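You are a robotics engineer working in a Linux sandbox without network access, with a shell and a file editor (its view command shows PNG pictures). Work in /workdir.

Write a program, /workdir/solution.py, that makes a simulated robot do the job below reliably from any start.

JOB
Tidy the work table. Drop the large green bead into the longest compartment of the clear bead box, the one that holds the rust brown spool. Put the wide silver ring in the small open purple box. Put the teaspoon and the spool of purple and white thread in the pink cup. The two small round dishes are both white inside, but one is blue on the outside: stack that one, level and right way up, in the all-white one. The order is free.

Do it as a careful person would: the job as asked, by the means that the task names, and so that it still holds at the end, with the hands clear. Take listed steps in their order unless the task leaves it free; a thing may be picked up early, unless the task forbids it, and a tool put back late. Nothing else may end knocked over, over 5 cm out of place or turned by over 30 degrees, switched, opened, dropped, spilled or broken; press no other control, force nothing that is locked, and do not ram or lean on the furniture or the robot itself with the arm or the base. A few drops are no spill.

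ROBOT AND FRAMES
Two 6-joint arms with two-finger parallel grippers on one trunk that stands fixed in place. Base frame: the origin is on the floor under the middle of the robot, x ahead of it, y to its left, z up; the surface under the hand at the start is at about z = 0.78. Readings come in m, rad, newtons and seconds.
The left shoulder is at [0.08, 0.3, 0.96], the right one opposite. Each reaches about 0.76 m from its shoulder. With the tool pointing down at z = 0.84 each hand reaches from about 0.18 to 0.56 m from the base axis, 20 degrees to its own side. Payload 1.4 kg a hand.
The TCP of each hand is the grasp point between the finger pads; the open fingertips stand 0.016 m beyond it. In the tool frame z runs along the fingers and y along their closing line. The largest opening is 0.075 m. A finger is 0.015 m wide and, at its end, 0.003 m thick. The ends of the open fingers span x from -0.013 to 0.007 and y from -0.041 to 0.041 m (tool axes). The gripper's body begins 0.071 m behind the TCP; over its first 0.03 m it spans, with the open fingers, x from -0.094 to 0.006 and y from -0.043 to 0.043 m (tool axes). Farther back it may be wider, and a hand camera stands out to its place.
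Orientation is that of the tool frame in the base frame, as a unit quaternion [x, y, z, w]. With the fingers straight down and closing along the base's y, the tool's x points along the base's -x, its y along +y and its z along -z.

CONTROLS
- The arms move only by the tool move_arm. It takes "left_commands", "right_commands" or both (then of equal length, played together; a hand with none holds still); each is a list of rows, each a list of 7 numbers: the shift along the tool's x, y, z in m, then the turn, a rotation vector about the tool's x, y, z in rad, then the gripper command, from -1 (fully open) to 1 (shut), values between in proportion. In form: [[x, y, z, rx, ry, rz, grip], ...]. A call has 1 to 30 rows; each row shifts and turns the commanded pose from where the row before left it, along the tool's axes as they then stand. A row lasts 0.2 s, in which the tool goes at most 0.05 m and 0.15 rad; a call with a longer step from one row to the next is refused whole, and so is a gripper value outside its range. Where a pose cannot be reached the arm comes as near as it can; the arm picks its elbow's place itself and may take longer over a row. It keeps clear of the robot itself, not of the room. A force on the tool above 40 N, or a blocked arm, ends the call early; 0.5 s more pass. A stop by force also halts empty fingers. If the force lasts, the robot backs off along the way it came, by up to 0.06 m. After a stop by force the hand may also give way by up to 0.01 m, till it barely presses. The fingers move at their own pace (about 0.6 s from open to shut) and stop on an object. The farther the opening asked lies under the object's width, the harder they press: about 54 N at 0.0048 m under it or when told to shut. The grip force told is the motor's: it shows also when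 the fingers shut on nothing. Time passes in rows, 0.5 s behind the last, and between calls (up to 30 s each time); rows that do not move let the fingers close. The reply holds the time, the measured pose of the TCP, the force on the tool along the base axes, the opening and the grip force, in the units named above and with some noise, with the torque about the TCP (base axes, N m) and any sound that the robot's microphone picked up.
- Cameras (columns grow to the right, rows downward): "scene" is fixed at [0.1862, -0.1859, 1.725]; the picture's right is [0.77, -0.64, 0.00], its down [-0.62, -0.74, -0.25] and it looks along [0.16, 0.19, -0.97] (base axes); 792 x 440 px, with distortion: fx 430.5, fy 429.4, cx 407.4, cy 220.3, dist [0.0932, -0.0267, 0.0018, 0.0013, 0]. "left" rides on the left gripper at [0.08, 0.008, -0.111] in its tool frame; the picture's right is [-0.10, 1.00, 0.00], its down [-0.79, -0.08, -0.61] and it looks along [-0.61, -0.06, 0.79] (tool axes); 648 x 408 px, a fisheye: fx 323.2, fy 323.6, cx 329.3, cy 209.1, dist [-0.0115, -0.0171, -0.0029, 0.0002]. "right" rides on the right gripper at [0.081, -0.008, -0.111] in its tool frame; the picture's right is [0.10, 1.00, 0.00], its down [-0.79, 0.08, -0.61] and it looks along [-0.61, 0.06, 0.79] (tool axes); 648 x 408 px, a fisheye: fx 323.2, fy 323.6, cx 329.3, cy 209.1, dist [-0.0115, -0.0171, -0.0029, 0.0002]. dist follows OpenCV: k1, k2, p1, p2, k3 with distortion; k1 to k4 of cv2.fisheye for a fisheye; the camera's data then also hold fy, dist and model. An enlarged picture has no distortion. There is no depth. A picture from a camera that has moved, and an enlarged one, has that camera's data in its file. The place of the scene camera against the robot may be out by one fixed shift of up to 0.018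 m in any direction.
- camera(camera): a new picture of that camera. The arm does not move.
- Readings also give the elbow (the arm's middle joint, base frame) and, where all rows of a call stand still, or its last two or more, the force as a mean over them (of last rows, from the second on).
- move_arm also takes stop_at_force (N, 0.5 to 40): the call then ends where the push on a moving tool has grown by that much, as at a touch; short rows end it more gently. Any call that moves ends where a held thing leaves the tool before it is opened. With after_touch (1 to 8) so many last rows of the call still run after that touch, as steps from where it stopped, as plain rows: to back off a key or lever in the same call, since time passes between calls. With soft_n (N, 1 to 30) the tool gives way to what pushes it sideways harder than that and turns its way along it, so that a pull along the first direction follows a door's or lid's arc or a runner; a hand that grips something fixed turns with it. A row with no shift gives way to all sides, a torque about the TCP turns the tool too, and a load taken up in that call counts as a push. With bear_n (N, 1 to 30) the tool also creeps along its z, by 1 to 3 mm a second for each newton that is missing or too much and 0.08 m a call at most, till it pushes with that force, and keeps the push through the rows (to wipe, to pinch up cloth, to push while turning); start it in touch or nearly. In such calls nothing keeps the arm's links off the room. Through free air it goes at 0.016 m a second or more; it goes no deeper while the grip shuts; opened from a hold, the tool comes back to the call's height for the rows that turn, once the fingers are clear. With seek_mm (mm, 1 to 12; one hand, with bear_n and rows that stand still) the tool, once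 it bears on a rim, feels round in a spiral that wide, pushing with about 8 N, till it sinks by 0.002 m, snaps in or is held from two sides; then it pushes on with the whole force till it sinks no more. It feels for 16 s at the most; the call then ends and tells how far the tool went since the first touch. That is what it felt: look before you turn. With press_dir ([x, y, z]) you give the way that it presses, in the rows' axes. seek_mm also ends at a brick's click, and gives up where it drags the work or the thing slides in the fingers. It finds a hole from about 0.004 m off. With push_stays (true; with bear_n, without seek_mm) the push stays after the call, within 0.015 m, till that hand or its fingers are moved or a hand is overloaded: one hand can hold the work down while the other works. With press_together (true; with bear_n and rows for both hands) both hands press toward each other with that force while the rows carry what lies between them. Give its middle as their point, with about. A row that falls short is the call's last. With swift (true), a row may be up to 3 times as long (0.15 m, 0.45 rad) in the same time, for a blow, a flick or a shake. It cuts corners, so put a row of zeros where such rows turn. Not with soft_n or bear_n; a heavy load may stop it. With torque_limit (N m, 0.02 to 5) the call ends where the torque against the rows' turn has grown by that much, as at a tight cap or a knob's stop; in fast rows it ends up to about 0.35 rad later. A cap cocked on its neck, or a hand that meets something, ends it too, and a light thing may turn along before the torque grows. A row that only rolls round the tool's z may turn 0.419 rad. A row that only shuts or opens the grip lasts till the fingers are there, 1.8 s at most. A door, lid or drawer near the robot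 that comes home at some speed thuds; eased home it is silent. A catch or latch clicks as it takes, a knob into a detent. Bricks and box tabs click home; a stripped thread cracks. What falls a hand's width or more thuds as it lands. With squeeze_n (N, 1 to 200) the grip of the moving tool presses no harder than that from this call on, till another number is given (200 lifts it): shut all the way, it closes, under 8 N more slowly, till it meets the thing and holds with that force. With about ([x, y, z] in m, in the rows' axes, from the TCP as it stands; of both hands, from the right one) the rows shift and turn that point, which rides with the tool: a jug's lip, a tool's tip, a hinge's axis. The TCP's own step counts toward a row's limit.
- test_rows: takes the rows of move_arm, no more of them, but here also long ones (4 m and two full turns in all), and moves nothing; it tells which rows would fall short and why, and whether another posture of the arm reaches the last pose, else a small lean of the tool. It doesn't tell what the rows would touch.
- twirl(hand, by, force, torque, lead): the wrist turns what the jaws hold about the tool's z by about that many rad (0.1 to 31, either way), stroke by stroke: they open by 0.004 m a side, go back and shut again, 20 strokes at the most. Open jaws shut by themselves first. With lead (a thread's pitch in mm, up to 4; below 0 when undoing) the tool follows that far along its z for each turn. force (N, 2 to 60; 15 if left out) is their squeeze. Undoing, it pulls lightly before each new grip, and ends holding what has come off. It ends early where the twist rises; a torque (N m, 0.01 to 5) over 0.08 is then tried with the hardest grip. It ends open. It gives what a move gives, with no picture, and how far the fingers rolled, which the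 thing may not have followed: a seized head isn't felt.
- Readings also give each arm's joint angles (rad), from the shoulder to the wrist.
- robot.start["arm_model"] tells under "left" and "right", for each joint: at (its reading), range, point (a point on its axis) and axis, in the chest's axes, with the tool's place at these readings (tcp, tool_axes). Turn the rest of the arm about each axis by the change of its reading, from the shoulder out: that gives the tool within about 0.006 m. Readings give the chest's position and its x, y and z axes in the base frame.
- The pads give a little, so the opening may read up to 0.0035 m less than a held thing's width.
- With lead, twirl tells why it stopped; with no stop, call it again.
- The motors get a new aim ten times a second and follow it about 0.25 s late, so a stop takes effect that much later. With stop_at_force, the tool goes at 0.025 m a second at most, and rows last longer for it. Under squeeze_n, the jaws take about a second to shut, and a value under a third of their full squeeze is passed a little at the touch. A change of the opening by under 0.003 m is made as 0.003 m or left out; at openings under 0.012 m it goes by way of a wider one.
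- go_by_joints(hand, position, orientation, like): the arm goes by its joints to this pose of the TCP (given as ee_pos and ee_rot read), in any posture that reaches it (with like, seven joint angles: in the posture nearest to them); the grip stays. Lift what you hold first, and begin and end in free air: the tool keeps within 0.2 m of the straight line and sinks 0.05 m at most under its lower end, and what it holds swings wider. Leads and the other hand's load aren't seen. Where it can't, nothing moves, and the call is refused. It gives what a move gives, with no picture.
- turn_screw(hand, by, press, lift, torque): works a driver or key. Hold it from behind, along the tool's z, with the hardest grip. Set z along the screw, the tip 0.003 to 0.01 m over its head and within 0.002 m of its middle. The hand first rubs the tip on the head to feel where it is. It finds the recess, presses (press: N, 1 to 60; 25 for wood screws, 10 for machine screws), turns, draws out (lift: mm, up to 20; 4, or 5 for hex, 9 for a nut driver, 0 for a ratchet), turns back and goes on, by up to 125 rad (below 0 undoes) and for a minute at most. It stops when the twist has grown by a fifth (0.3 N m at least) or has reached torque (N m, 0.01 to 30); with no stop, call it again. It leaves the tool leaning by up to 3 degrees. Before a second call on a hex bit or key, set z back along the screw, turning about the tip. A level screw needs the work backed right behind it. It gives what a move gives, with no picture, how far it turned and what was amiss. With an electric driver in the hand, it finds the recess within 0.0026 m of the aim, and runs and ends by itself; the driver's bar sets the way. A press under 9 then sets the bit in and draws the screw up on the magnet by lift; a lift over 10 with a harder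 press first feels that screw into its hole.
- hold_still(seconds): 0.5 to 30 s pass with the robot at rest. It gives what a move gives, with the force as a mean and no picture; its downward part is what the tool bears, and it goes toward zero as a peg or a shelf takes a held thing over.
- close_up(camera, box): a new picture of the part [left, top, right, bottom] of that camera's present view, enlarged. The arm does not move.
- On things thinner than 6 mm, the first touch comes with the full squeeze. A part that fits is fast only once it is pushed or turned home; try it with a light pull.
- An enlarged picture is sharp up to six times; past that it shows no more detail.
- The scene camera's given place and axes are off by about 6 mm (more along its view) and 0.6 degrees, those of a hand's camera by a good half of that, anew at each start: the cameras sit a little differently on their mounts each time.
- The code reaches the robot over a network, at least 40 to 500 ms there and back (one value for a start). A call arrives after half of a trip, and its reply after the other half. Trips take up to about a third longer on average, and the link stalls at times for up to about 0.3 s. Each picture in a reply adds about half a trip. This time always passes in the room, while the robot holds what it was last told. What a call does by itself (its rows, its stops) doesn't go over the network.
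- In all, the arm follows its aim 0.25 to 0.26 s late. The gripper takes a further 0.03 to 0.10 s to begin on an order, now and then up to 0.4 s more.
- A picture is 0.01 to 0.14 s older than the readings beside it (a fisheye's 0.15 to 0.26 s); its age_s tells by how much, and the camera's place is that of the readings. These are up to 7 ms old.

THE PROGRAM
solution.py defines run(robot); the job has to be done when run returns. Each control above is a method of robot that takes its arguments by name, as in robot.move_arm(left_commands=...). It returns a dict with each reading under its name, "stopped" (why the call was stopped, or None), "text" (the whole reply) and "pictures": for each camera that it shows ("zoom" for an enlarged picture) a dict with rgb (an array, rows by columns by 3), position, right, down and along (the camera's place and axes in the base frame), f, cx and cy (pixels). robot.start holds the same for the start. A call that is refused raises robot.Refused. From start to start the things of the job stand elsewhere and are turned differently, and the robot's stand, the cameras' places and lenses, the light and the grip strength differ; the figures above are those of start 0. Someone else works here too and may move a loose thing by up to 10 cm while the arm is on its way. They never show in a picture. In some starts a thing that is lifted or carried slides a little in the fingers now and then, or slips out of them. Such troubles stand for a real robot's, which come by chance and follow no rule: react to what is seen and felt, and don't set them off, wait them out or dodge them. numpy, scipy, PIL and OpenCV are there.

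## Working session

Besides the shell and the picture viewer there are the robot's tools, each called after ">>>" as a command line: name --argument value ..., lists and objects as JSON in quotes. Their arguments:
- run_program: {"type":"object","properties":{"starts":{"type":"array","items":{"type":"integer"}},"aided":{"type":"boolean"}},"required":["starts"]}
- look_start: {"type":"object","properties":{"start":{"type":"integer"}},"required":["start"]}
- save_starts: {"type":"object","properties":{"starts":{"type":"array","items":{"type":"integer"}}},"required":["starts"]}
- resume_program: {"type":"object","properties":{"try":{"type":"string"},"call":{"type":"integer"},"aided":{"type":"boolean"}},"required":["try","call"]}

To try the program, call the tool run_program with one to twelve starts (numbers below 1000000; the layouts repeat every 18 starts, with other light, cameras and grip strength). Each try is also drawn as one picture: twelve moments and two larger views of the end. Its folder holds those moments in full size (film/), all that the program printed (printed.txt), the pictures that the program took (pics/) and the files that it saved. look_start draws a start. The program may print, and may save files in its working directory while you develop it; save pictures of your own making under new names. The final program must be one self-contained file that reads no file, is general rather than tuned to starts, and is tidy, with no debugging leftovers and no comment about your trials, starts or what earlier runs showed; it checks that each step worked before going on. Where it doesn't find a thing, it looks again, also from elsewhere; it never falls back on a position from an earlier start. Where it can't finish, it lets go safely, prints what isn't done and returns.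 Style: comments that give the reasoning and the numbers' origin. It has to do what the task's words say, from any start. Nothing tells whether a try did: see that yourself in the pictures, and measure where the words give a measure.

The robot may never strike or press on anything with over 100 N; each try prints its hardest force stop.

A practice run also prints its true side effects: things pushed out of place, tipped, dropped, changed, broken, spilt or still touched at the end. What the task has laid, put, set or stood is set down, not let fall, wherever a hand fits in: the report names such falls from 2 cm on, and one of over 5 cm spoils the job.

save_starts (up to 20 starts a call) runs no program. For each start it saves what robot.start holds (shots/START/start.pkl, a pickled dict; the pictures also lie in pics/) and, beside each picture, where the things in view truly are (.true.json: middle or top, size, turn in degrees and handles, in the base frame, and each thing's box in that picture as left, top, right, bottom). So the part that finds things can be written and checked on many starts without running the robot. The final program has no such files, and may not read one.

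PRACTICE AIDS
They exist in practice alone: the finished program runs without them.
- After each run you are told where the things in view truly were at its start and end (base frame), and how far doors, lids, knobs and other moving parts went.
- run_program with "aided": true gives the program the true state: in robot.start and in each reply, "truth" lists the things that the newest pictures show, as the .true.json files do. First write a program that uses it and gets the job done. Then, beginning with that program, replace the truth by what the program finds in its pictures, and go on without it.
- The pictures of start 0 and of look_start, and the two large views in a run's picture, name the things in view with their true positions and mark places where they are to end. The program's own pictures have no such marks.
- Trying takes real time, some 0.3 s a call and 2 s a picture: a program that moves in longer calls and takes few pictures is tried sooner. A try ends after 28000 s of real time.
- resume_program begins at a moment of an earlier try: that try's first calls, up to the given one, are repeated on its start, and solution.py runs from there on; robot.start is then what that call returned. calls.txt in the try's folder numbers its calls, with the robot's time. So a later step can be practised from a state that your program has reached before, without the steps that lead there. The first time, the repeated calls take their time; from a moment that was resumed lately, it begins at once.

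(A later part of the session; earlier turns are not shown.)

>>> run_program --starts '[306,307,308,309,310,311]'

```text
start 306: the program ran to its end; ended at 492 s after 258 calls; force stops 0; side effects: none; picture: runs/037_start306/film.png
truly, at the start (base frame, m): large green ceramic bead middle [0.419, 0.223, 0.787], turned -47.0 degrees; long cell of the bead box top [0.66, 0.15, 0.786], turned -90.0 degrees; wide silver ring middle [0.439, 0.352, 0.783], turned 33.0 degrees; flat bracelet box middle [0.338, 0.222, 0.793], turned -162.0 degrees; bead spoon middle [0.318, 0.094, 0.787], turned -19.0 degrees; weighing cup middle [0.462, -0.003, 0.818], turned -85.0 degrees; spool of purple and white waxed thread middle [0.334, -0.011, 0.799], turned 95.0 degrees; dish for finished pieces middle [0.658, -0.135, 0.814], turned -90.0 degrees; trinket dish middle [0.338, -0.169, 0.792], turned -166.0 degrees; start key of the ultrasonic cleaner middle [0.583, -0.34, 0.831], slid to -0.0 (shut 0.0, open 0.002); bead scale tare button middle [0.554, -0.19, 0.803], slid to -0.0 (shut 0.0, open 0.002); silver flower link middle [0.609, 0.249, 0.789], turned -114.0 degrees; silver flower link middle [0.608, 0.235, 0.787], turned -48.0 degrees; silver flower link middle [0.622, 0.256, 0.788], turned -42.0 degrees; lid middle [0.565, -0.49, 0.874], turned -90.0 degrees; jar of wooden beads middle [0.565, -0.49, 0.829], turned -90.0 degrees
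truly, at the end (base frame, m): large green ceramic bead middle [0.667, 0.09, 0.793], turned 13.0 degrees; long cell of the bead box top [0.66, 0.15, 0.786], turned -90.0 degrees; wide silver ring middle [0.337, 0.224, 0.786], turned 47.0 degrees; flat bracelet box middle [0.338, 0.222, 0.793], turned -162.0 degrees; bead spoon middle [0.462, 0.033, 0.85], turned -102.0 degrees; weighing cup middle [0.462, -0.003, 0.818], turned -85.0 degrees; spool of purple and white waxed thread middle [0.466, -0.008, 0.829], turned -89.0 degrees; dish for finished pieces middle [0.339, -0.166, 0.803], turned -37.0 degrees; trinket dish middle [0.337, -0.17, 0.792], turned -168.0 degrees; brass bangle middle [0.38, 0.75, 0.784], turned -90.0 degrees; lid middle [0.565, -0.49, 0.874], turned -90.0 degrees; lid middle [0.565, -0.585, 0.874], turned -90.0 degrees; jar of wooden beads middle [0.565, -0.49, 0.829], turned -90.0 degrees; jar of turquoise glass beads middle [0.565, -0.585, 0.829], turned -90.0 degrees; start key of the ultrasonic cleaner middle [0.583, -0.34, 0.831], slid to -0.0 (shut 0.0, open 0.002); tray of the UV lamp middle [0.615, 0.615, 0.802], slid to 0.0 (shut 0.0, open 0.092)
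truly, parts that move: start key of the ultrasonic cleaner slides from 0 (shut) to 2 (open) mm: -0 at the start, -0 to -0 on the way, -0 at the end; bead scale tare button slides from 0 (shut) to 2 (open) mm: -0 at the start, -0 to -0 on the way, -0 at the end; lid of the ultrasonic cleaner turns from 0 (shut) to 102 (open) degrees: -0 at the start, -0 to -0 on the way, -0 at the end; start key of the UV lamp slides from 0 (shut) to 2 (open) mm: -0 at the start, -0 to -0 on the way, -0 at the end; tray of the UV lamp slides from 0 (shut) to 92 (open) mm: 0 at the start, 0 to 0 on the way, 0 at the end
The bead is in the bead box.
The ring is in the purple box.
The blue dish is in the white dish.
The spool is in the cup.
The spoon is in the cup.

start 307: the program ran to its end; ended at 412 s after 254 calls; force stops 0; side effects: none; picture: runs/037_start307/film.png
truly, at the start (base frame, m): large green ceramic bead middle [0.443, 0.047, 0.787], turned -102.0 degrees; long cell of the bead box top [0.66, 0.1, 0.786], turned -90.0 degrees; wide silver ring middle [0.458, 0.284, 0.783], turned -92.0 degrees; flat bracelet box middle [0.374, 0.21, 0.793], turned -48.0 degrees; bead spoon middle [0.312, 0.058, 0.787], turned 5.0 degrees; weighing cup middle [0.436, -0.024, 0.818], turned 176.0 degrees; spool of purple and white waxed thread middle [0.333, -0.04, 0.799], turned 86.0 degrees; dish for finished pieces middle [0.658, -0.185, 0.814], turned -90.0 degrees; trinket dish middle [0.392, -0.229, 0.792], turned -148.0 degrees; bead scale tare button middle [0.554, -0.24, 0.803], slid to -0.0 (shut 0.0, open 0.002); start key of the ultrasonic cleaner middle [0.583, -0.39, 0.831], slid to -0.0 (shut 0.0, open 0.002); silver flower link middle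 [0.609, 0.199, 0.789], turned -114.0 degrees; silver flower link middle [0.608, 0.185, 0.787], turned -48.0 degrees; silver flower link middle [0.622, 0.206, 0.788], turned -42.0 degrees; silver flower link middle [0.619, 0.195, 0.788], turned -70.0 degrees; ultrasonic cleaner middle [0.666, -0.39, 0.833], turned -90.0 degrees
truly, at the end (base frame, m): large green ceramic bead middle [0.668, 0.04, 0.793], turned -177.0 degrees; long cell of the bead box top [0.66, 0.1, 0.786], turned -90.0 degrees; wide silver ring middle [0.372, 0.211, 0.786], turned -45.0 degrees; flat bracelet box middle [0.374, 0.21, 0.793], turned -48.0 degrees; bead spoon middle [0.444, -0.06, 0.85], turned 108.0 degrees; weighing cup middle [0.436, -0.024, 0.818], turned 176.0 degrees; spool of purple and white waxed thread middle [0.435, -0.019, 0.829], turned 171.0 degrees; dish for finished pieces middle [0.39, -0.228, 0.803], turned -50.0 degrees; trinket dish middle [0.392, -0.229, 0.792], turned -148.0 degrees; brass bangle middle [0.38, 0.7, 0.784], turned -90.0 degrees; lid middle [0.565, -0.54, 0.874], turned -90.0 degrees; lid middle [0.565, -0.635, 0.874], turned -90.0 degrees; jar of wooden beads middle [0.565, -0.54, 0.829], turned -90.0 degrees; jar of turquoise glass beads middle [0.565, -0.635, 0.829], turned -90.0 degrees; start key of the ultrasonic cleaner middle [0.583, -0.39, 0.831], slid to -0.0 (shut 0.0, open 0.002); bead scale tare button middle [0.554, -0.24, 0.803], slid to -0.0 (shut 0.0, open 0.002)
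truly, parts that move: bead scale tare button slides from 0 (shut) to 2 (open) mm: -0 at the start, -0 to -0 on the way, -0 at the end; start key of the ultrasonic cleaner slides from 0 (shut) to 2 (open) mm: -0 at the start, -0 to -0 on the way, -0 at the end; lid of the ultrasonic cleaner turns from 0 (shut) to 102 (open) degrees: -0 at the start, -0 to -0 on the way, -0 at the end; start key of the UV lamp slides from 0 (shut) to 2 (open) mm: -0 at the start, -0 to -0 on the way, -0 at the end; tray of the UV lamp slides from 0 (shut) to 92 (open) mm: 0 at the start, 0 to 0 on the way, 0 at the end
The bead is in the bead box.
The ring is in the purple box.
The blue dish is in the white dish.
The spool is in the cup.
The spoon is in the cup.

start 308: the program ran to its end; ended at 485 s after 307 calls; force stops 0; side effects: none; picture: runs/037_start308/film.png
truly, at the start (base frame, m): large green ceramic bead middle [0.487, 0.198, 0.787], turned 96.0 degrees; long cell of the bead box top [0.76, 0.1, 0.786], turned -90.0 degrees; wide silver ring middle [0.432, 0.172, 0.783], turned 0.0 degrees; flat bracelet box middle [0.435, 0.266, 0.793], turned 1.0 degrees; bead spoon middle [0.403, -0.077, 0.787], turned -110.0 degrees; weighing cup middle [0.569, 0.025, 0.818], turned 58.0 degrees; spool of purple and white waxed thread middle [0.521, -0.122, 0.799], turned 48.0 degrees; dish for finished pieces middle [0.758, -0.185, 0.814], turned -90.0 degrees; trinket dish middle [0.47, -0.299, 0.792], turned -92.0 degrees; bead scale tare button middle [0.654, -0.24, 0.803], slid to -0.0 (shut 0.0, open 0.002); start key of the ultrasonic cleaner middle [0.683, -0.39, 0.831], slid to -0.0 (shut 0.0, open 0.002); silver flower link middle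 [0.709, 0.199, 0.789], turned -114.0 degrees; silver flower link middle [0.711, 0.207, 0.787], turned -10.0 degrees; silver flower link middle [0.708, 0.185, 0.787], turned -48.0 degrees; silver flower link middle [0.722, 0.206, 0.788], turned -42.0 degrees; silver flower link middle [0.719, 0.195, 0.788], turned -70.0 degrees
truly, at the end (base frame, m): large green ceramic bead middle [0.763, 0.011, 0.793], turned -160.0 degrees; long cell of the bead box top [0.76, 0.1, 0.786], turned -90.0 degrees; wide silver ring middle [0.435, 0.264, 0.786], turned 179.0 degrees; flat bracelet box middle [0.435, 0.266, 0.793], turned 1.0 degrees; bead spoon middle [0.596, 0.038, 0.853], turned 170.0 degrees; weighing cup middle [0.569, 0.025, 0.818], turned 58.0 degrees; spool of purple and white waxed thread middle [0.568, 0.023, 0.829], turned -162.0 degrees; dish for finished pieces middle [0.469, -0.3, 0.803], turned -100.0 degrees; trinket dish middle [0.472, -0.299, 0.792], turned -92.0 degrees; brass bangle middle [0.48, 0.7, 0.784], turned -90.0 degrees; lid middle [0.665, -0.54, 0.874], turned -90.0 degrees; lid middle [0.665, -0.635, 0.874], turned -90.0 degrees; jar of wooden beads middle [0.665, -0.54, 0.829], turned -90.0 degrees
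truly, parts that move: bead scale tare button slides from 0 (shut) to 2 (open) mm: -0 at the start, -0 to -0 on the way, -0 at the end; start key of the ultrasonic cleaner slides from 0 (shut) to 2 (open) mm: -0 at the start, -0 to -0 on the way, -0 at the end; lid of the ultrasonic cleaner turns from 0 (shut) to 102 (open) degrees: -0 at the start, -0 to -0 on the way, -0 at the end; start key of the UV lamp slides from 0 (shut) to 2 (open) mm: -0 at the start, -0 to -0 on the way, -0 at the end
Setback with the spoon: the spoon is not where it was.
The bead is in the bead box.
The ring is in the purple box.
The blue dish is in the white dish.
The spool is in the cup.
The spoon is in the cup.

start 309: the program ran to its end; ended at 419 s after 260 calls; force stops 0; side effects: none; picture: runs/037_start309/film.png
truly, at the start (base frame, m): large green ceramic bead middle [0.524, 0.173, 0.787], turned -119.0 degrees; long cell of the bead box top [0.71, 0.05, 0.786], turned -90.0 degrees; wide silver ring middle [0.464, 0.306, 0.783], turned -63.0 degrees; flat bracelet box middle [0.387, 0.19, 0.793], turned 83.0 degrees; bead spoon middle [0.396, 0.009, 0.787], turned -178.0 degrees; weighing cup middle [0.507, -0.092, 0.818], turned -94.0 degrees; spool of purple and white waxed thread middle [0.407, -0.144, 0.799], turned 104.0 degrees; dish for finished pieces middle [0.708, -0.235, 0.814], turned -90.0 degrees; trinket dish middle [0.448, -0.39, 0.792], turned 179.0 degrees; bead scale tare button middle [0.604, -0.29, 0.803], slid to -0.0 (shut 0.0, open 0.002); start key of the ultrasonic cleaner middle [0.633, -0.44, 0.831], slid to -0.0 (shut 0.0, open 0.002); bead scale middle [0.69, -0.235, 0.793], turned -90.0 degrees; silver flower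 link middle [0.659, 0.149, 0.789], turned -114.0 degrees; start key of the UV lamp middle [0.665, 0.475, 0.869], slid to -0.0 (shut 0.0, open 0.002); silver flower link middle [0.658, 0.135, 0.787], turned -48.0 degrees; ultrasonic cleaner middle [0.716, -0.44, 0.833], turned -90.0 degrees
truly, at the end (base frame, m): large green ceramic bead middle [0.721, 0.013, 0.793], turned -114.0 degrees; long cell of the bead box top [0.71, 0.05, 0.786], turned -90.0 degrees; wide silver ring middle [0.386, 0.192, 0.786], turned -62.0 degrees; flat bracelet box middle [0.387, 0.19, 0.793], turned 83.0 degrees; bead spoon middle [0.487, -0.085, 0.854], turned 165.0 degrees; weighing cup middle [0.505, -0.09, 0.818], turned -95.0 degrees; spool of purple and white waxed thread middle [0.51, -0.091, 0.829], turned 164.0 degrees; dish for finished pieces middle [0.452, -0.39, 0.803], turned -86.0 degrees; trinket dish middle [0.448, -0.39, 0.792], turned 179.0 degrees; lid middle [0.615, -0.59, 0.874], turned -90.0 degrees; jar of wooden beads middle [0.615, -0.59, 0.829], turned -90.0 degrees; lid middle [0.615, -0.685, 0.874], turned -90.0 degrees; start key of the ultrasonic cleaner middle [0.633, -0.44, 0.831], slid to -0.0 (shut 0.0, open 0.002); jar of turquoise glass beads middle [0.615, -0.685, 0.829], turned -90.0 degrees; start key of the UV lamp middle [0.665, 0.475, 0.869], slid to -0.0 (shut 0.0, open 0.002)
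truly, parts that move: bead scale tare button slides from 0 (shut) to 2 (open) mm: -0 at the start, -0 to -0 on the way, -0 at the end; start key of the ultrasonic cleaner slides from 0 (shut) to 2 (open) mm: -0 at the start, -0 to -0 on the way, -0 at the end; start key of the UV lamp slides from 0 (shut) to 2 (open) mm: -0 at the start, -0 to -0 on the way, -0 at the end; lid of the ultrasonic cleaner turns from 0 (shut) to 102 (open) degrees: -0 at the start, -0 to -0 on the way, -0 at the end; tray of the UV lamp slides from 0 (shut) to 92 (open) mm: 0 at the start, 0 to 0 on the way, 0 at the end
The bead is in the bead box.
The ring is in the purple box.
The blue dish is in the white dish.
The spool is in the cup.
The spoon is in the cup.

start 310: the program ran to its end; ended at 449 s after 253 calls; force stops 0; side effects: none; picture: runs/037_start310/film.png
truly, at the start (base frame, m): large green ceramic bead middle [0.376, 0.097, 0.787], turned 56.0 degrees; long cell of the bead box top [0.66, 0.1, 0.786], turned -90.0 degrees; wide silver ring middle [0.336, 0.225, 0.783], turned -59.0 degrees; flat bracelet box middle [0.419, 0.222, 0.793], turned -177.0 degrees; bead spoon middle [0.286, 0.058, 0.787], turned 58.0 degrees; weighing cup middle [0.449, -0.061, 0.818], turned -78.0 degrees; spool of purple and white waxed thread middle [0.296, -0.082, 0.799], turned -116.0 degrees; dish for finished pieces middle [0.658, -0.185, 0.814], turned -90.0 degrees; trinket dish middle [0.336, -0.27, 0.792], turned 107.0 degrees; bead scale tare button middle [0.554, -0.24, 0.803], slid to -0.0 (shut 0.0, open 0.002); silver flower link middle [0.609, 0.199, 0.789], turned -114.0 degrees; silver flower link middle [0.608, 0.185, 0.787], turned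 -48.0 degrees; silver flower link middle [0.622, 0.206, 0.788], turned -42.0 degrees; silver flower link middle [0.619, 0.195, 0.788], turned -70.0 degrees; ultrasonic cleaner middle [0.666, -0.39, 0.833], turned -90.0 degrees; bead scale middle [0.64, -0.185, 0.793], turned -90.0 degrees
truly, at the end (base frame, m): large green ceramic bead middle [0.67, 0.037, 0.793], turned -175.0 degrees; long cell of the bead box top [0.66, 0.1, 0.786], turned -90.0 degrees; wide silver ring middle [0.419, 0.223, 0.786], turned -46.0 degrees; flat bracelet box middle [0.419, 0.222, 0.793], turned -177.0 degrees; bead spoon middle [0.479, -0.075, 0.852], turned 162.0 degrees; weighing cup middle [0.449, -0.061, 0.818], turned -78.0 degrees; spool of purple and white waxed thread middle [0.445, -0.062, 0.829], turned -23.0 degrees; dish for finished pieces middle [0.337, -0.269, 0.803], turned -32.0 degrees; trinket dish middle [0.336, -0.273, 0.792], turned 108.0 degrees; lid middle [0.565, -0.54, 0.874], turned -90.0 degrees; lid middle [0.565, -0.635, 0.874], turned -90.0 degrees; jar of wooden beads middle [0.565, -0.54, 0.829], turned -90.0 degrees; jar of turquoise glass beads middle [0.565, -0.635, 0.829], turned -90.0 degrees; start key of the ultrasonic cleaner middle [0.583, -0.39, 0.831], slid to -0.0 (shut 0.0, open 0.002); tray of the UV lamp middle [0.615, 0.565, 0.802], slid to 0.0 (shut 0.0, open 0.092); UV resin lamp middle [0.645, 0.565, 0.824], turned -90.0 degrees
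truly, parts that move: bead scale tare button slides from 0 (shut) to 2 (open) mm: -0 at the start, -0 to -0 on the way, -0 at the end; lid of the ultrasonic cleaner turns from 0 (shut) to 102 (open) degrees: -0 at the start, -0 to -0 on the way, -0 at the end; start key of the ultrasonic cleaner slides from 0 (shut) to 2 (open) mm: -0 at the start, -0 to -0 on the way, -0 at the end; start key of the UV lamp slides from 0 (shut) to 2 (open) mm: -0 at the start, -0 to -0 on the way, -0 at the end; tray of the UV lamp slides from 0 (shut) to 92 (open) mm: 0 at the start, 0 to 0 on the way, 0 at the end
The bead is in the bead box.
The ring is in the purple box.
The blue dish is in the white dish.
The spool is in the cup.
The spoon is in the cup.

start 311: the program ran to its end; ended at 415 s after 247 calls; force stops 0; side effects: none; picture: runs/037_start311/film.png
truly, at the start (base frame, m): large green ceramic bead middle [0.539, 0.157, 0.787], turned 3.0 degrees; long cell of the bead box top [0.71, 0.15, 0.786], turned -90.0 degrees; wide silver ring middle [0.537, 0.288, 0.783], turned 168.0 degrees; flat bracelet box middle [0.38, 0.332, 0.793], turned 102.0 degrees; bead spoon middle [0.393, 0.09, 0.787], turned -43.0 degrees; weighing cup middle [0.496, -0.07, 0.818], turned 136.0 degrees; spool of purple and white waxed thread middle [0.351, -0.159, 0.799], turned 84.0 degrees; dish for finished pieces middle [0.708, -0.135, 0.814], turned -90.0 degrees; trinket dish middle [0.526, -0.332, 0.792], turned -110.0 degrees; start key of the ultrasonic cleaner middle [0.633, -0.34, 0.831], slid to -0.0 (shut 0.0, open 0.002); bead scale tare button middle [0.604, -0.19, 0.803], slid to -0.0 (shut 0.0, open 0.002); silver flower link middle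 [0.659, 0.249, 0.789], turned -114.0 degrees; silver flower link middle [0.658, 0.235, 0.787], turned -48.0 degrees; lid middle [0.615, -0.49, 0.874], turned -90.0 degrees; jar of wooden beads middle [0.615, -0.49, 0.829], turned -90.0 degrees; ultrasonic cleaner middle [0.716, -0.34, 0.833], turned -90.0 degrees
truly, at the end (base frame, m): large green ceramic bead middle [0.708, 0.088, 0.793], turned 114.0 degrees; long cell of the bead box top [0.71, 0.15, 0.786], turned -90.0 degrees; wide silver ring middle [0.381, 0.333, 0.786], turned 168.0 degrees; flat bracelet box middle [0.38, 0.332, 0.793], turned 102.0 degrees; bead spoon middle [0.491, -0.035, 0.851], turned -103.0 degrees; weighing cup middle [0.496, -0.07, 0.818], turned 136.0 degrees; spool of purple and white waxed thread middle [0.502, -0.073, 0.829], turned -86.0 degrees; dish for finished pieces middle [0.531, -0.334, 0.803], turned -125.0 degrees; trinket dish middle [0.527, -0.332, 0.792], turned -111.0 degrees; brass bangle middle [0.43, 0.75, 0.784], turned -90.0 degrees; lid middle [0.615, -0.49, 0.874], turned -90.0 degrees; lid middle [0.615, -0.585, 0.874], turned -90.0 degrees; jar of wooden beads middle [0.615, -0.49, 0.829], turned -90.0 degrees; jar of turquoise glass beads middle [0.615, -0.585, 0.829], turned -90.0 degrees; start key of the UV lamp middle [0.665, 0.575, 0.869], slid to -0.0 (shut 0.0, open 0.002); start key of the ultrasonic cleaner middle [0.633, -0.34, 0.831], slid to -0.0 (shut 0.0, open 0.002)
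truly, parts that move: start key of the ultrasonic cleaner slides from 0 (shut) to 2 (open) mm: -0 at the start, -0 to -0 on the way, -0 at the end; bead scale tare button slides from 0 (shut) to 2 (open) mm: -0 at the start, -0 to -0 on the way, -0 at the end; lid of the ultrasonic cleaner turns from 0 (shut) to 102 (open) degrees: -0 at the start, -0 to -0 on the way, -0 at the end; start key of the UV lamp slides from 0 (shut) to 2 (open) mm: -0 at the start, -0 to -0 on the way, -0 at the end
The bead is in the bead box.
The ring is in the purple box.
The blue dish is in the white dish.
The spool is in the cup.
The spoon is in the cup.
```

```bash
cd /workdir && cmp solution.py clean_037.py && wc -l solution.py && ls runs | tail -10
```

```text
2179 solution.py
036_start128
036_start146
036_start164
036_start218
037_start306
037_start307
037_start308
037_start309
037_start310
037_start311
```

>>> run_program --starts '[312,313,314,315,316,317]'

```text
start 312: the program ran to its end; ended at 454 s after 285 calls; force stops 0; side effects: none; picture: runs/038_start312/film.png
truly, at the start (base frame, m): large green ceramic bead middle [0.5, 0.172, 0.787], turned 150.0 degrees; long cell of the bead box top [0.66, 0.1, 0.786], turned -90.0 degrees; wide silver ring middle [0.435, 0.302, 0.783], turned -149.0 degrees; flat bracelet box middle [0.379, 0.181, 0.793], turned 6.0 degrees; bead spoon middle [0.326, -0.028, 0.787], turned -121.0 degrees; weighing cup middle [0.462, -0.042, 0.818], turned -172.0 degrees; spool of purple and white waxed thread middle [0.344, -0.196, 0.799], turned -16.0 degrees; dish for finished pieces middle [0.658, -0.185, 0.814], turned -90.0 degrees; trinket dish middle [0.344, -0.365, 0.792], turned -89.0 degrees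; bead scale tare button middle [0.554, -0.24, 0.803], slid to -0.0 (shut 0.0, open 0.002); silver flower link middle [0.611, 0.207, 0.787], turned -10.0 degrees; silver flower link middle [0.609, 0.199, 0.789], turned -114.0 degrees; silver flower link middle [0.608, 0.185, 0.787], turned -48.0 degrees; silver flower link middle [0.622, 0.206, 0.788], turned -42.0 degrees; silver flower link middle [0.619, 0.195, 0.788], turned -70.0 degrees; ultrasonic cleaner middle [0.666, -0.39, 0.833], turned -90.0 degrees
truly, at the end (base frame, m): large green ceramic bead middle [0.657, 0.037, 0.795], turned -86.0 degrees; long cell of the bead box top [0.66, 0.1, 0.786], turned -90.0 degrees; wide silver ring middle [0.379, 0.179, 0.786], turned 29.0 degrees; flat bracelet box middle [0.379, 0.181, 0.793], turned 6.0 degrees; bead spoon middle [0.487, -0.058, 0.853], turned 145.0 degrees; weighing cup middle [0.462, -0.042, 0.818], turned -172.0 degrees; spool of purple and white waxed thread middle [0.46, -0.043, 0.829], turned -65.0 degrees; dish for finished pieces middle [0.344, -0.364, 0.803], turned -41.0 degrees; trinket dish middle [0.345, -0.365, 0.792], turned -91.0 degrees; lid middle [0.565, -0.54, 0.874], turned -90.0 degrees; lid middle [0.565, -0.635, 0.874], turned -90.0 degrees; jar of wooden beads middle [0.565, -0.54, 0.829], turned -90.0 degrees; jar of turquoise glass beads middle [0.565, -0.635, 0.829], turned -90.0 degrees; start key of the ultrasonic cleaner middle [0.583, -0.39, 0.831], slid to -0.0 (shut 0.0, open 0.002); tray of the UV lamp middle [0.615, 0.565, 0.802], slid to 0.0 (shut 0.0, open 0.092); UV resin lamp middle [0.645, 0.565, 0.824], turned -90.0 degrees
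truly, parts that move: bead scale tare button slides from 0 (shut) to 2 (open) mm: -0 at the start, -0 to -0 on the way, -0 at the end; lid of the ultrasonic cleaner turns from 0 (shut) to 102 (open) degrees: -0 at the start, -0 to -0 on the way, -0 at the end; start key of the ultrasonic cleaner slides from 0 (shut) to 2 (open) mm: -0 at the start, -0 to -0 on the way, -0 at the end; start key of the UV lamp slides from 0 (shut) to 2 (open) mm: -0 at the start, -0 to -0 on the way, -0 at the end; tray of the UV lamp slides from 0 (shut) to 92 (open) mm: 0 at the start, 0 to 0 on the way, 0 at the end
Setback with the spool: the spool is not where it was.
The bead is in the bead box.
The ring is in the purple box.
The blue dish is in the white dish.
The spool is in the cup.
The spoon is in the cup.

start 313: the program ran to its end; ended at 562 s after 378 calls; force stops 0; side effects: none; picture: runs/038_start313/film.png
truly, at the start (base frame, m): large green ceramic bead middle [0.592, 0.144, 0.787], turned 160.0 degrees; long cell of the bead box top [0.76, 0.2, 0.786], turned -90.0 degrees; wide silver ring middle [0.515, 0.29, 0.783], turned 28.0 degrees; flat bracelet box middle [0.5, 0.206, 0.793], turned 108.0 degrees; bead spoon middle [0.364, 0.226, 0.787], turned 94.0 degrees; weighing cup middle [0.423, 0.039, 0.818], turned 104.0 degrees; spool of purple and white waxed thread middle [0.537, -0.048, 0.799], turned -37.0 degrees; dish for finished pieces middle [0.758, -0.085, 0.814], turned -90.0 degrees; trinket dish middle [0.497, -0.232, 0.792], turned 66.0 degrees; start key of the ultrasonic cleaner middle [0.683, -0.29, 0.831], slid to -0.0 (shut 0.0, open 0.002); lid middle [0.665, -0.44, 0.874], turned -90.0 degrees; jar of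 wooden beads middle [0.665, -0.44, 0.829], turned -90.0 degrees; bead scale tare button middle [0.654, -0.14, 0.803], slid to -0.0 (shut 0.0, open 0.002); silver flower link middle [0.709, 0.299, 0.789], turned -114.0 degrees; silver flower link middle [0.719, 0.295, 0.788], turned -70.0 degrees; silver flower link middle [0.722, 0.306, 0.788], turned -42.0 degrees
truly, at the end (base frame, m): large green ceramic bead middle [0.754, 0.141, 0.793], turned -175.0 degrees; long cell of the bead box top [0.76, 0.2, 0.786], turned -90.0 degrees; wide silver ring middle [0.499, 0.209, 0.786], turned 28.0 degrees; flat bracelet box middle [0.5, 0.206, 0.793], turned 108.0 degrees; bead spoon middle [0.405, 0.074, 0.853], turned -126.0 degrees; weighing cup middle [0.416, 0.051, 0.818], turned 98.0 degrees; spool of purple and white waxed thread middle [0.419, 0.046, 0.829], turned -58.0 degrees; dish for finished pieces middle [0.502, -0.233, 0.803], turned -106.0 degrees; trinket dish middle [0.497, -0.232, 0.792], turned 66.0 degrees; lid middle [0.665, -0.535, 0.874], turned -90.0 degrees; lid middle [0.665, -0.44, 0.874], turned -90.0 degrees; jar of turquoise glass beads middle [0.665, -0.535, 0.829], turned -90.0 degrees; jar of wooden beads middle [0.665, -0.44, 0.829], turned -90.0 degrees
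truly, parts that move: start key of the ultrasonic cleaner slides from 0 (shut) to 2 (open) mm: -0 at the start, -0 to -0 on the way, -0 at the end; bead scale tare button slides from 0 (shut) to 2 (open) mm: -0 at the start, -0 to -0 on the way, -0 at the end; lid of the ultrasonic cleaner turns from 0 (shut) to 102 (open) degrees: -0 at the start, -0 to -0 on the way, -0 at the end
Setback with the spoon: the left arm was stopped: stopped in row 8 (left hand): the held thing left the tool; the commanded pose is now the measured one.
Setback with the spoon: the left arm was stopped: stopped in row 9 (left hand): the held thing left the tool; the commanded pose is now the measured one.
The bead is in the bead box.
The ring is in the purple box.
The blue dish is in the white dish.
The spool is in the cup.
The spoon is in the cup.

start 314: the program ran to its end; ended at 822 s after 483 calls; force stops 0; side effects: none; picture: runs/038_start314/film.png
truly, at the start (base frame, m): large green ceramic bead middle [0.456, 0.15, 0.787], turned -104.0 degrees; long cell of the bead box top [0.71, 0.05, 0.786], turned -90.0 degrees; wide silver ring middle [0.449, 0.286, 0.783], turned 88.0 degrees; flat bracelet box middle [0.366, 0.165, 0.793], turned -30.0 degrees; bead spoon middle [0.454, -0.008, 0.787], turned -157.0 degrees; weighing cup middle [0.455, -0.184, 0.818], turned -174.0 degrees; spool of purple and white waxed thread middle [0.318, -0.095, 0.799], turned -86.0 degrees; dish for finished pieces middle [0.708, -0.235, 0.814], turned -90.0 degrees; trinket dish middle [0.452, -0.351, 0.792], turned 107.0 degrees; bead scale tare button middle [0.604, -0.29, 0.803], slid to -0.0 (shut 0.0, open 0.002); start key of the ultrasonic cleaner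 middle [0.633, -0.44, 0.831], slid to -0.0 (shut 0.0, open 0.002); bead scale middle [0.69, -0.235, 0.793], turned -90.0 degrees; silver flower link middle [0.659, 0.149, 0.789], turned -114.0 degrees; start key of the UV lamp middle [0.665, 0.475, 0.869], slid to -0.0 (shut 0.0, open 0.002); silver flower link middle [0.658, 0.135, 0.787], turned -48.0 degrees; silver flower link middle [0.672, 0.156, 0.788], turned -42.0 degrees
truly, at the end (base frame, m): large green ceramic bead middle [0.718, -0.025, 0.795], turned 150.0 degrees; long cell of the bead box top [0.71, 0.05, 0.786], turned -90.0 degrees; wide silver ring middle [0.364, 0.164, 0.786], turned -122.0 degrees; flat bracelet box middle [0.366, 0.165, 0.793], turned -30.0 degrees; bead spoon middle [0.439, -0.199, 0.853], turned -122.0 degrees; weighing cup middle [0.451, -0.187, 0.818], turned -175.0 degrees; spool of purple and white waxed thread middle [0.453, -0.181, 0.829], turned 64.0 degrees; dish for finished pieces middle [0.453, -0.352, 0.803], turned -113.0 degrees; trinket dish middle [0.449, -0.35, 0.792], turned 107.0 degrees; brass bangle middle [0.43, 0.65, 0.784], turned -90.0 degrees; lid middle [0.615, -0.59, 0.874], turned -90.0 degrees; jar of wooden beads middle [0.615, -0.59, 0.829], turned -90.0 degrees; lid middle [0.615, -0.685, 0.874], turned -90.0 degrees; mould of pink resin gel middle [0.605, 0.65, 0.788], turned -90.0 degrees; start key of the ultrasonic cleaner middle [0.633, -0.44, 0.831], slid to -0.0 (shut 0.0, open 0.002); start key of the UV lamp middle [0.665, 0.475, 0.869], slid to -0.0 (shut 0.0, open 0.002)
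truly, parts that move: bead scale tare button slides from 0 (shut) to 2 (open) mm: -0 at the start, -0 to -0 on the way, -0 at the end; start key of the ultrasonic cleaner slides from 0 (shut) to 2 (open) mm: -0 at the start, -0 to -0 on the way, -0 at the end; start key of the UV lamp slides from 0 (shut) to 2 (open) mm: -0 at the start, -0 to -0 on the way, -0 at the end; lid of the ultrasonic cleaner turns from 0 (shut) to 102 (open) degrees: -0 at the start, -0 to -0 on the way, -0 at the end; tray of the UV lamp slides from 0 (shut) to 92 (open) mm: 0 at the start, 0 to 0 on the way, 0 at the end
Setback with the spoon: the spoon is not where it was.
Setback with the spoon: the spoon is not where it was.
Setback with the spoon: it is not seen to rest in the cup.
The bead is in the bead box.
The ring is in the purple box.
The blue dish is in the white dish.
The spool is in the cup.
Not done: the spoon in the cup; it is nowhere to be seen.

start 315: the program ran to its end; ended at 460 s after 263 calls; force stops 0; side effects: none; picture: runs/038_start315/film.png
truly, at the start (base frame, m): large green ceramic bead middle [0.529, 0.307, 0.787], turned -86.0 degrees; long cell of the bead box top [0.71, 0.15, 0.786], turned -90.0 degrees; wide silver ring middle [0.485, 0.303, 0.783], turned 1.0 degrees; flat bracelet box middle [0.42, 0.218, 0.793], turned 0.0 degrees; bead spoon middle [0.361, 0.089, 0.787], turned 31.0 degrees; weighing cup middle [0.488, -0.044, 0.818], turned -72.0 degrees; spool of purple and white waxed thread middle [0.372, -0.094, 0.799], turned 100.0 degrees; dish for finished pieces middle [0.708, -0.135, 0.814], turned -90.0 degrees; trinket dish middle [0.425, -0.241, 0.792], turned -44.0 degrees; start key of the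 ultrasonic cleaner middle [0.633, -0.34, 0.831], slid to -0.0 (shut 0.0, open 0.002); bead scale tare button middle [0.604, -0.19, 0.803], slid to -0.0 (shut 0.0, open 0.002); brass bangle middle [0.43, 0.75, 0.784], turned -90.0 degrees; lid middle [0.615, -0.49, 0.874], turned -90.0 degrees; jar of wooden beads middle [0.615, -0.49, 0.829], turned -90.0 degrees; ultrasonic cleaner middle [0.716, -0.34, 0.833], turned -90.0 degrees; lid of the ultrasonic cleaner middle [0.729, -0.34, 0.89], turned to -0.0 degrees (shut 0.0, open 102.0)
truly, at the end (base frame, m): large green ceramic bead middle [0.71, 0.106, 0.795], turned 64.0 degrees; long cell of the bead box top [0.71, 0.15, 0.786], turned -90.0 degrees; wide silver ring middle [0.419, 0.22, 0.786], turned 0.0 degrees; flat bracelet box middle [0.42, 0.218, 0.793], turned 0.0 degrees; bead spoon middle [0.485, -0.017, 0.854], turned -85.0 degrees; weighing cup middle [0.488, -0.044, 0.818], turned -72.0 degrees; spool of purple and white waxed thread middle [0.486, -0.052, 0.829], turned -107.0 degrees; dish for finished pieces middle [0.424, -0.239, 0.803], turned -67.0 degrees; trinket dish middle [0.425, -0.241, 0.792], turned -44.0 degrees; brass bangle middle [0.43, 0.75, 0.784], turned -90.0 degrees; lid middle [0.615, -0.49, 0.874], turned -90.0 degrees; lid middle [0.615, -0.585, 0.874], turned -90.0 degrees; jar of wooden beads middle [0.615, -0.49, 0.829], turned -90.0 degrees; jar of turquoise glass beads middle [0.615, -0.585, 0.829], turned -90.0 degrees; start key of the UV lamp middle [0.665, 0.575, 0.869], slid to -0.0 (shut 0.0, open 0.002)
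truly, parts that move: start key of the ultrasonic cleaner slides from 0 (shut) to 2 (open) mm: -0 at the start, -0 to -0 on the way, -0 at the end; bead scale tare button slides from 0 (shut) to 2 (open) mm: -0 at the start, -0 to -0 on the way, -0 at the end; lid of the ultrasonic cleaner turns from 0 (shut) to 102 (open) degrees: -0 at the start, -0 to -0 on the way, -0 at the end; start key of the UV lamp slides from 0 (shut) to 2 (open) mm: -0 at the start, -0 to -0 on the way, -0 at the end
The bead is in the bead box.
The ring is in the purple box.
The blue dish is in the white dish.
The spool is in the cup.
The spoon is in the cup.

start 316: the program ran to its end; ended at 483 s after 274 calls; force stops 0; side effects: none; picture: runs/038_start316/film.png
truly, at the start (base frame, m): large green ceramic bead middle [0.442, 0.18, 0.787], turned -60.0 degrees; long cell of the bead box top [0.71, 0.05, 0.786], turned -90.0 degrees; wide silver ring middle [0.403, 0.137, 0.783], turned 86.0 degrees; flat bracelet box middle [0.501, 0.07, 0.793], turned 99.0 degrees; bead spoon middle [0.342, -0.063, 0.787], turned 59.0 degrees; weighing cup middle [0.507, -0.152, 0.818], turned -177.0 degrees; spool of purple and white waxed thread middle [0.35, -0.205, 0.799], turned 20.0 degrees; dish for finished pieces middle [0.708, -0.235, 0.814], turned -90.0 degrees; trinket dish middle [0.471, -0.345, 0.792], turned 98.0 degrees; bead scale tare button middle [0.604, -0.29, 0.803], slid to -0.0 (shut 0.0, open 0.002); start key of the ultrasonic cleaner middle [0.633, -0.44, 0.831], slid to -0.0 (shut 0.0, open 0.002); bead scale middle [0.69, -0.235, 0.793], turned -90.0 degrees; silver flower link middle [0.659, 0.149, 0.789], turned -114.0 degrees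; start key of the UV lamp middle [0.665, 0.475, 0.869], slid to -0.0 (shut 0.0, open 0.002); silver flower link middle [0.658, 0.135, 0.787], turned -48.0 degrees; silver flower link middle [0.672, 0.156, 0.788], turned -42.0 degrees
truly, at the end (base frame, m): large green ceramic bead middle [0.717, -0.034, 0.795], turned -131.0 degrees; long cell of the bead box top [0.71, 0.05, 0.786], turned -90.0 degrees; wide silver ring middle [0.505, 0.069, 0.786], turned -144.0 degrees; flat bracelet box middle [0.501, 0.07, 0.793], turned 99.0 degrees; bead spoon middle [0.505, -0.124, 0.853], turned -86.0 degrees; weighing cup middle [0.507, -0.152, 0.818], turned -177.0 degrees; spool of purple and white waxed thread middle [0.502, -0.154, 0.829], turned -61.0 degrees; dish for finished pieces middle [0.473, -0.346, 0.803], turned -122.0 degrees; trinket dish middle [0.471, -0.345, 0.792], turned 98.0 degrees; brass bangle middle [0.43, 0.65, 0.784], turned -90.0 degrees; lid middle [0.615, -0.59, 0.874], turned -90.0 degrees; jar of wooden beads middle [0.615, -0.59, 0.829], turned -90.0 degrees; lid middle [0.615, -0.685, 0.874], turned -90.0 degrees; start key of the ultrasonic cleaner middle [0.633, -0.44, 0.831], slid to -0.0 (shut 0.0, open 0.002); mould of pink resin gel middle [0.605, 0.65, 0.788], turned -90.0 degrees; jar of turquoise glass beads middle [0.615, -0.685, 0.829], turned -90.0 degrees
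truly, parts that move: bead scale tare button slides from 0 (shut) to 2 (open) mm: -0 at the start, -0 to -0 on the way, -0 at the end; start key of the ultrasonic cleaner slides from 0 (shut) to 2 (open) mm: -0 at the start, -0 to -0 on the way, -0 at the end; start key of the UV lamp slides from 0 (shut) to 2 (open) mm: -0 at the start, -0 to -0 on the way, -0 at the end; lid of the ultrasonic cleaner turns from 0 (shut) to 102 (open) degrees: -0 at the start, -0 to -0 on the way, -0 at the end
Setback with the blue dish: the blue dish is not where it was.
The bead is in the bead box.
The ring is in the purple box.
The blue dish is in the white dish.
The spool is in the cup.
The spoon is in the cup.

start 317: the program ran to its end; ended at 422 s after 261 calls; force stops 0; side effects: none; picture: runs/038_start317/film.png
truly, at the start (base frame, m): large green ceramic bead middle [0.435, 0.18, 0.787], turned 103.0 degrees; long cell of the bead box top [0.66, 0.15, 0.786], turned -90.0 degrees; wide silver ring middle [0.332, 0.35, 0.783], turned -69.0 degrees; flat bracelet box middle [0.282, 0.105, 0.793], turned -178.0 degrees; bead spoon middle [0.442, 0.049, 0.787], turned 130.0 degrees; weighing cup middle [0.412, -0.141, 0.818], turned 150.0 degrees; spool of purple and white waxed thread middle [0.296, -0.067, 0.799], turned 179.0 degrees; dish for finished pieces middle [0.658, -0.135, 0.814], turned -90.0 degrees; trinket dish middle [0.413, -0.305, 0.792], turned -87.0 degrees; start key of the ultrasonic cleaner middle [0.583, -0.34, 0.831], slid to -0.0 (shut 0.0, open 0.002); bead scale tare button middle [0.554, -0.19, 0.803], slid to -0.0 (shut 0.0, open 0.002); silver flower link middle [0.609, 0.249, 0.789], turned -114.0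 degrees; silver flower link middle [0.608, 0.235, 0.787], turned -48.0 degrees; silver flower link middle [0.622, 0.256, 0.788], turned -42.0 degrees; lid middle [0.565, -0.49, 0.874], turned -90.0 degrees; jar of wooden beads middle [0.565, -0.49, 0.829], turned -90.0 degrees
truly, at the end (base frame, m): large green ceramic bead middle [0.666, 0.09, 0.793], turned -158.0 degrees; long cell of the bead box top [0.66, 0.15, 0.786], turned -90.0 degrees; wide silver ring middle [0.281, 0.107, 0.786], turned -69.0 degrees; flat bracelet box middle [0.282, 0.105, 0.793], turned -178.0 degrees; bead spoon middle [0.447, -0.132, 0.847], turned -123.0 degrees; weighing cup middle [0.416, -0.141, 0.818], turned 150.0 degrees; spool of purple and white waxed thread middle [0.411, -0.142, 0.829], turned -178.0 degrees; dish for finished pieces middle [0.413, -0.307, 0.803], turned -111.0 degrees; trinket dish middle [0.409, -0.306, 0.792], turned -86.0 degrees; lid middle [0.565, -0.49, 0.874], turned -90.0 degrees; lid middle [0.565, -0.585, 0.874], turned -90.0 degrees; jar of wooden beads middle [0.565, -0.49, 0.829], turned -90.0 degrees; jar of turquoise glass beads middle [0.565, -0.585, 0.829], turned -90.0 degrees; start key of the UV lamp middle [0.615, 0.575, 0.869], slid to -0.0 (shut 0.0, open 0.002); start key of the ultrasonic cleaner middle [0.583, -0.34, 0.831], slid to -0.0 (shut 0.0, open 0.002); tray of the UV lamp middle [0.615, 0.615, 0.802], slid to 0.0 (shut 0.0, open 0.092)
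truly, parts that move: start key of the ultrasonic cleaner slides from 0 (shut) to 2 (open) mm: -0 at the start, -0 to -0 on the way, -0 at the end; bead scale tare button slides from 0 (shut) to 2 (open) mm: -0 at the start, -0 to -0 on the way, -0 at the end; lid of the ultrasonic cleaner turns from 0 (shut) to 102 (open) degrees: -0 at the start, -0 to -0 on the way, -0 at the end; start key of the UV lamp slides from 0 (shut) to 2 (open) mm: -0 at the start, -0 to -0 on the way, -0 at the end; tray of the UV lamp slides from 0 (shut) to 92 (open) mm: 0 at the start, 0 to 0 on the way, 0 at the end
The bead is in the bead box.
The ring is in the purple box.
The blue dish is in the white dish.
The spool is in the cup.
The spoon is in the cup.
```

View /workdir/runs/038_start314/film.png

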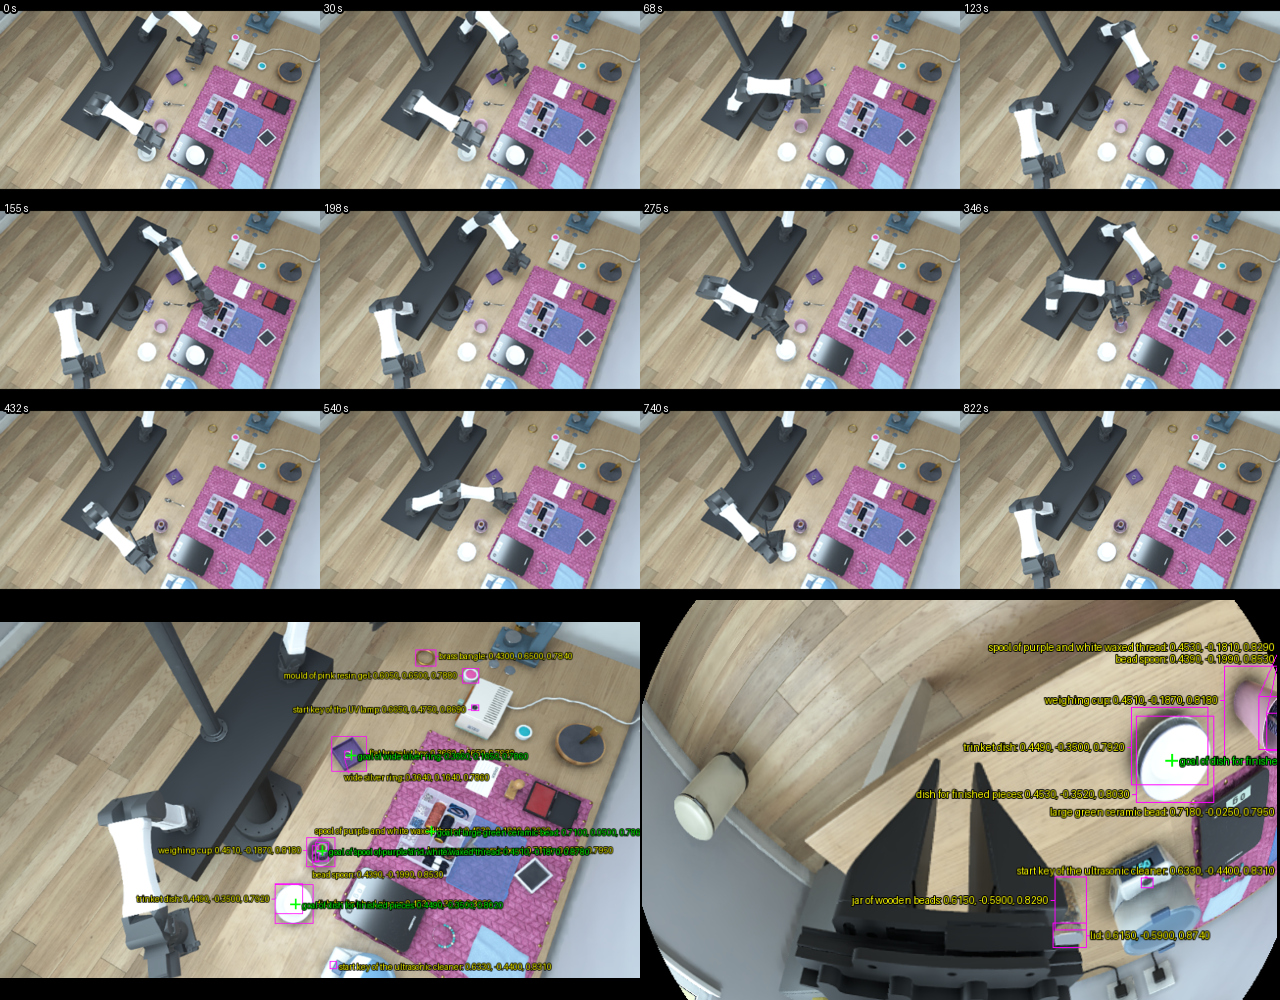

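```bash
cd /workdir && cat runs/038_start314/printed.txt; ls runs/038_start314 | head -20; ls runs/038_start314/pics | tail -80; tail -150 runs/038_start314/calls.txt | cut -c1-170
```

```text
Setback with the spoon: the spoon is not where it was.
Setback with the spoon: the spoon is not where it was.
Setback with the spoon: it is not seen to rest in the cup.
The bead is in the bead box.
The ring is in the purple box.
The blue dish is in the white dish.
The spool is in the cup.
Not done: the spoon in the cup; it is nowhere to be seen.
calls.txt
film
film.png
pics
printed.txt
solution.py
390_left.json
390_left.png
393_left.json
393_left.png
396_right.json
396_right.png
399_right.json
399_right.png
406_right.json
406_right.png
410_right.json
410_right.png
415_right.json
415_right.png
418_right.json
418_right.png
421_left.json
421_left.png
426_left.json
426_left.png
429_left.json
429_left.png
433_left.json
433_left.png
436_left.json
436_left.png
439_left.json
439_left.png
444_right.json
444_right.png
447_right.json
447_right.png
450_right.json
450_right.png
453_right.json
453_right.png
457_right.json
457_right.png
460_right.json
460_right.png
463_right.json
463_right.png
466_right.json
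466_right.png
469_right.json
469_right.png
472_right.json
472_right.png
477_right.json
477_right.png
481_right.json
481_right.png
484_left.json
484_left.png
489_left.json
489_left.png
492_left.json
492_left.png
495_left.json
495_left.png
498_left.json
498_left.png
501_left.json
501_left.png
507_right.json
507_right.png
510_right.json
510_right.png
513_right.json
513_right.png
516_right.json
516_right.png
519_right.json
519_right.png
522_right.json
522_right.png
525_right.json
525_right.png
528_right.json
528_right.png
334 584.6 s move_arm
335 584.9 s camera
336 586.8 s move_arm
337 587.1 s camera
338 587.8 s camera
339 589.7 s move_arm
340 591.1 s move_arm
341 592.2 s move_arm
342 593.4 s move_arm
343 595.2 s move_arm
344 597.4 s move_arm
345 598.5 s move_arm
346 601.1 s move_arm
347 603.1 s move_arm
348 603.3 s camera
349 604.7 s test_rows
350 606.1 s move_arm
351 606.4 s camera
352 607.5 s test_rows
353 610.4 s move_arm
354 610.7 s camera
355 612.2 s test_rows
356 616.6 s move_arm
357 616.9 s camera
358 618.4 s test_rows
359 623.0 s move_arm
360 623.3 s test_rows
361 626.4 s move_arm
362 626.9 s test_rows
363 629.8 s move_arm
364 630.1 s camera
365 631.2 s test_rows
366 632.9 s move_arm
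367 633.2 s camera
368 634.3 s test_rows
369 637.1 s move_arm
370 637.5 s test_rows
371 640.3 s move_arm
372 640.5 s camera
373 641.6 s test_rows
374 643.4 s move_arm
375 643.6 s camera
376 645.0 s test_rows
377 651.4 s move_arm
378 651.7 s camera
379 653.0 s test_rows
380 655.7 s move_arm
381 656.0 s test_rows
382 661.5 s move_arm
383 661.8 s camera
384 662.7 s test_rows
385 665.5 s move_arm
386 665.7 s camera
387 666.6 s test_rows
388 668.6 s move_arm
389 668.9 s camera
390 669.8 s test_rows
391 673.0 s move_arm
392 673.3 s camera
393 674.2 s test_rows
394 677.4 s move_arm
395 677.6 s camera
396 679.9 s test_rows
397 683.2 s move_arm
398 683.5 s test_rows
399 685.9 s move_arm
400 686.2 s camera
401 687.2 s test_rows
402 690.0 s move_arm
403 690.3 s camera
404 691.3 s test_rows
405 693.3 s move_arm
406 693.5 s camera
407 694.6 s test_rows
408 697.8 s move_arm
409 698.1 s camera
410 699.1 s test_rows
411 702.3 s move_arm
412 702.5 s camera
413 704.8 s test_rows
414 707.4 s move_arm
415 707.6 s camera
416 708.7 s test_rows
417 712.1 s move_arm
418 712.4 s camera
419 714.0 s test_rows
420 718.6 s move_arm
421 718.9 s camera
422 720.8 s test_rows
423 722.5 s move_arm
424 722.8 s camera
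425 723.9 s test_rows
426 726.1 s move_arm
427 726.4 s camera
428 727.6 s test_rows
429 734.0 s move_arm
430 734.4 s test_rows
431 737.2 s move_arm
432 737.5 s camera
433 738.5 s test_rows
434 740.3 s move_arm
435 740.6 s camera
436 742.0 s test_rows
437 748.4 s move_arm
438 748.6 s camera
439 750.0 s test_rows
440 752.7 s move_arm
441 753.0 s test_rows
442 758.4 s move_arm
443 758.6 s camera
444 759.6 s test_rows
445 762.4 s move_arm
446 762.7 s camera
447 763.6 s test_rows
448 765.6 s move_arm
449 765.8 s camera
450 766.8 s test_rows
451 770.0 s move_arm
452 770.3 s camera
453 771.3 s test_rows
454 774.5 s move_arm
455 774.7 s camera
456 776.6 s test_rows
457 780.0 s move_arm
458 780.3 s test_rows
459 782.6 s move_arm
460 782.9 s camera
461 783.9 s test_rows
462 786.7 s move_arm
463 786.9 s camera
464 787.9 s test_rows
465 789.9 s move_arm
466 790.1 s camera
467 791.2 s test_rows
468 794.4 s move_arm
469 794.6 s camera
470 795.6 s test_rows
471 798.7 s move_arm
472 799.0 s camera
473 801.1 s test_rows
474 803.6 s move_arm
475 803.9 s camera
476 805.0 s test_rows
477 808.4 s move_arm
478 808.7 s camera
479 810.3 s test_rows
480 814.9 s move_arm
481 815.1 s camera
482 816.7 s test_rows
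483 822.2 s move_arm
```

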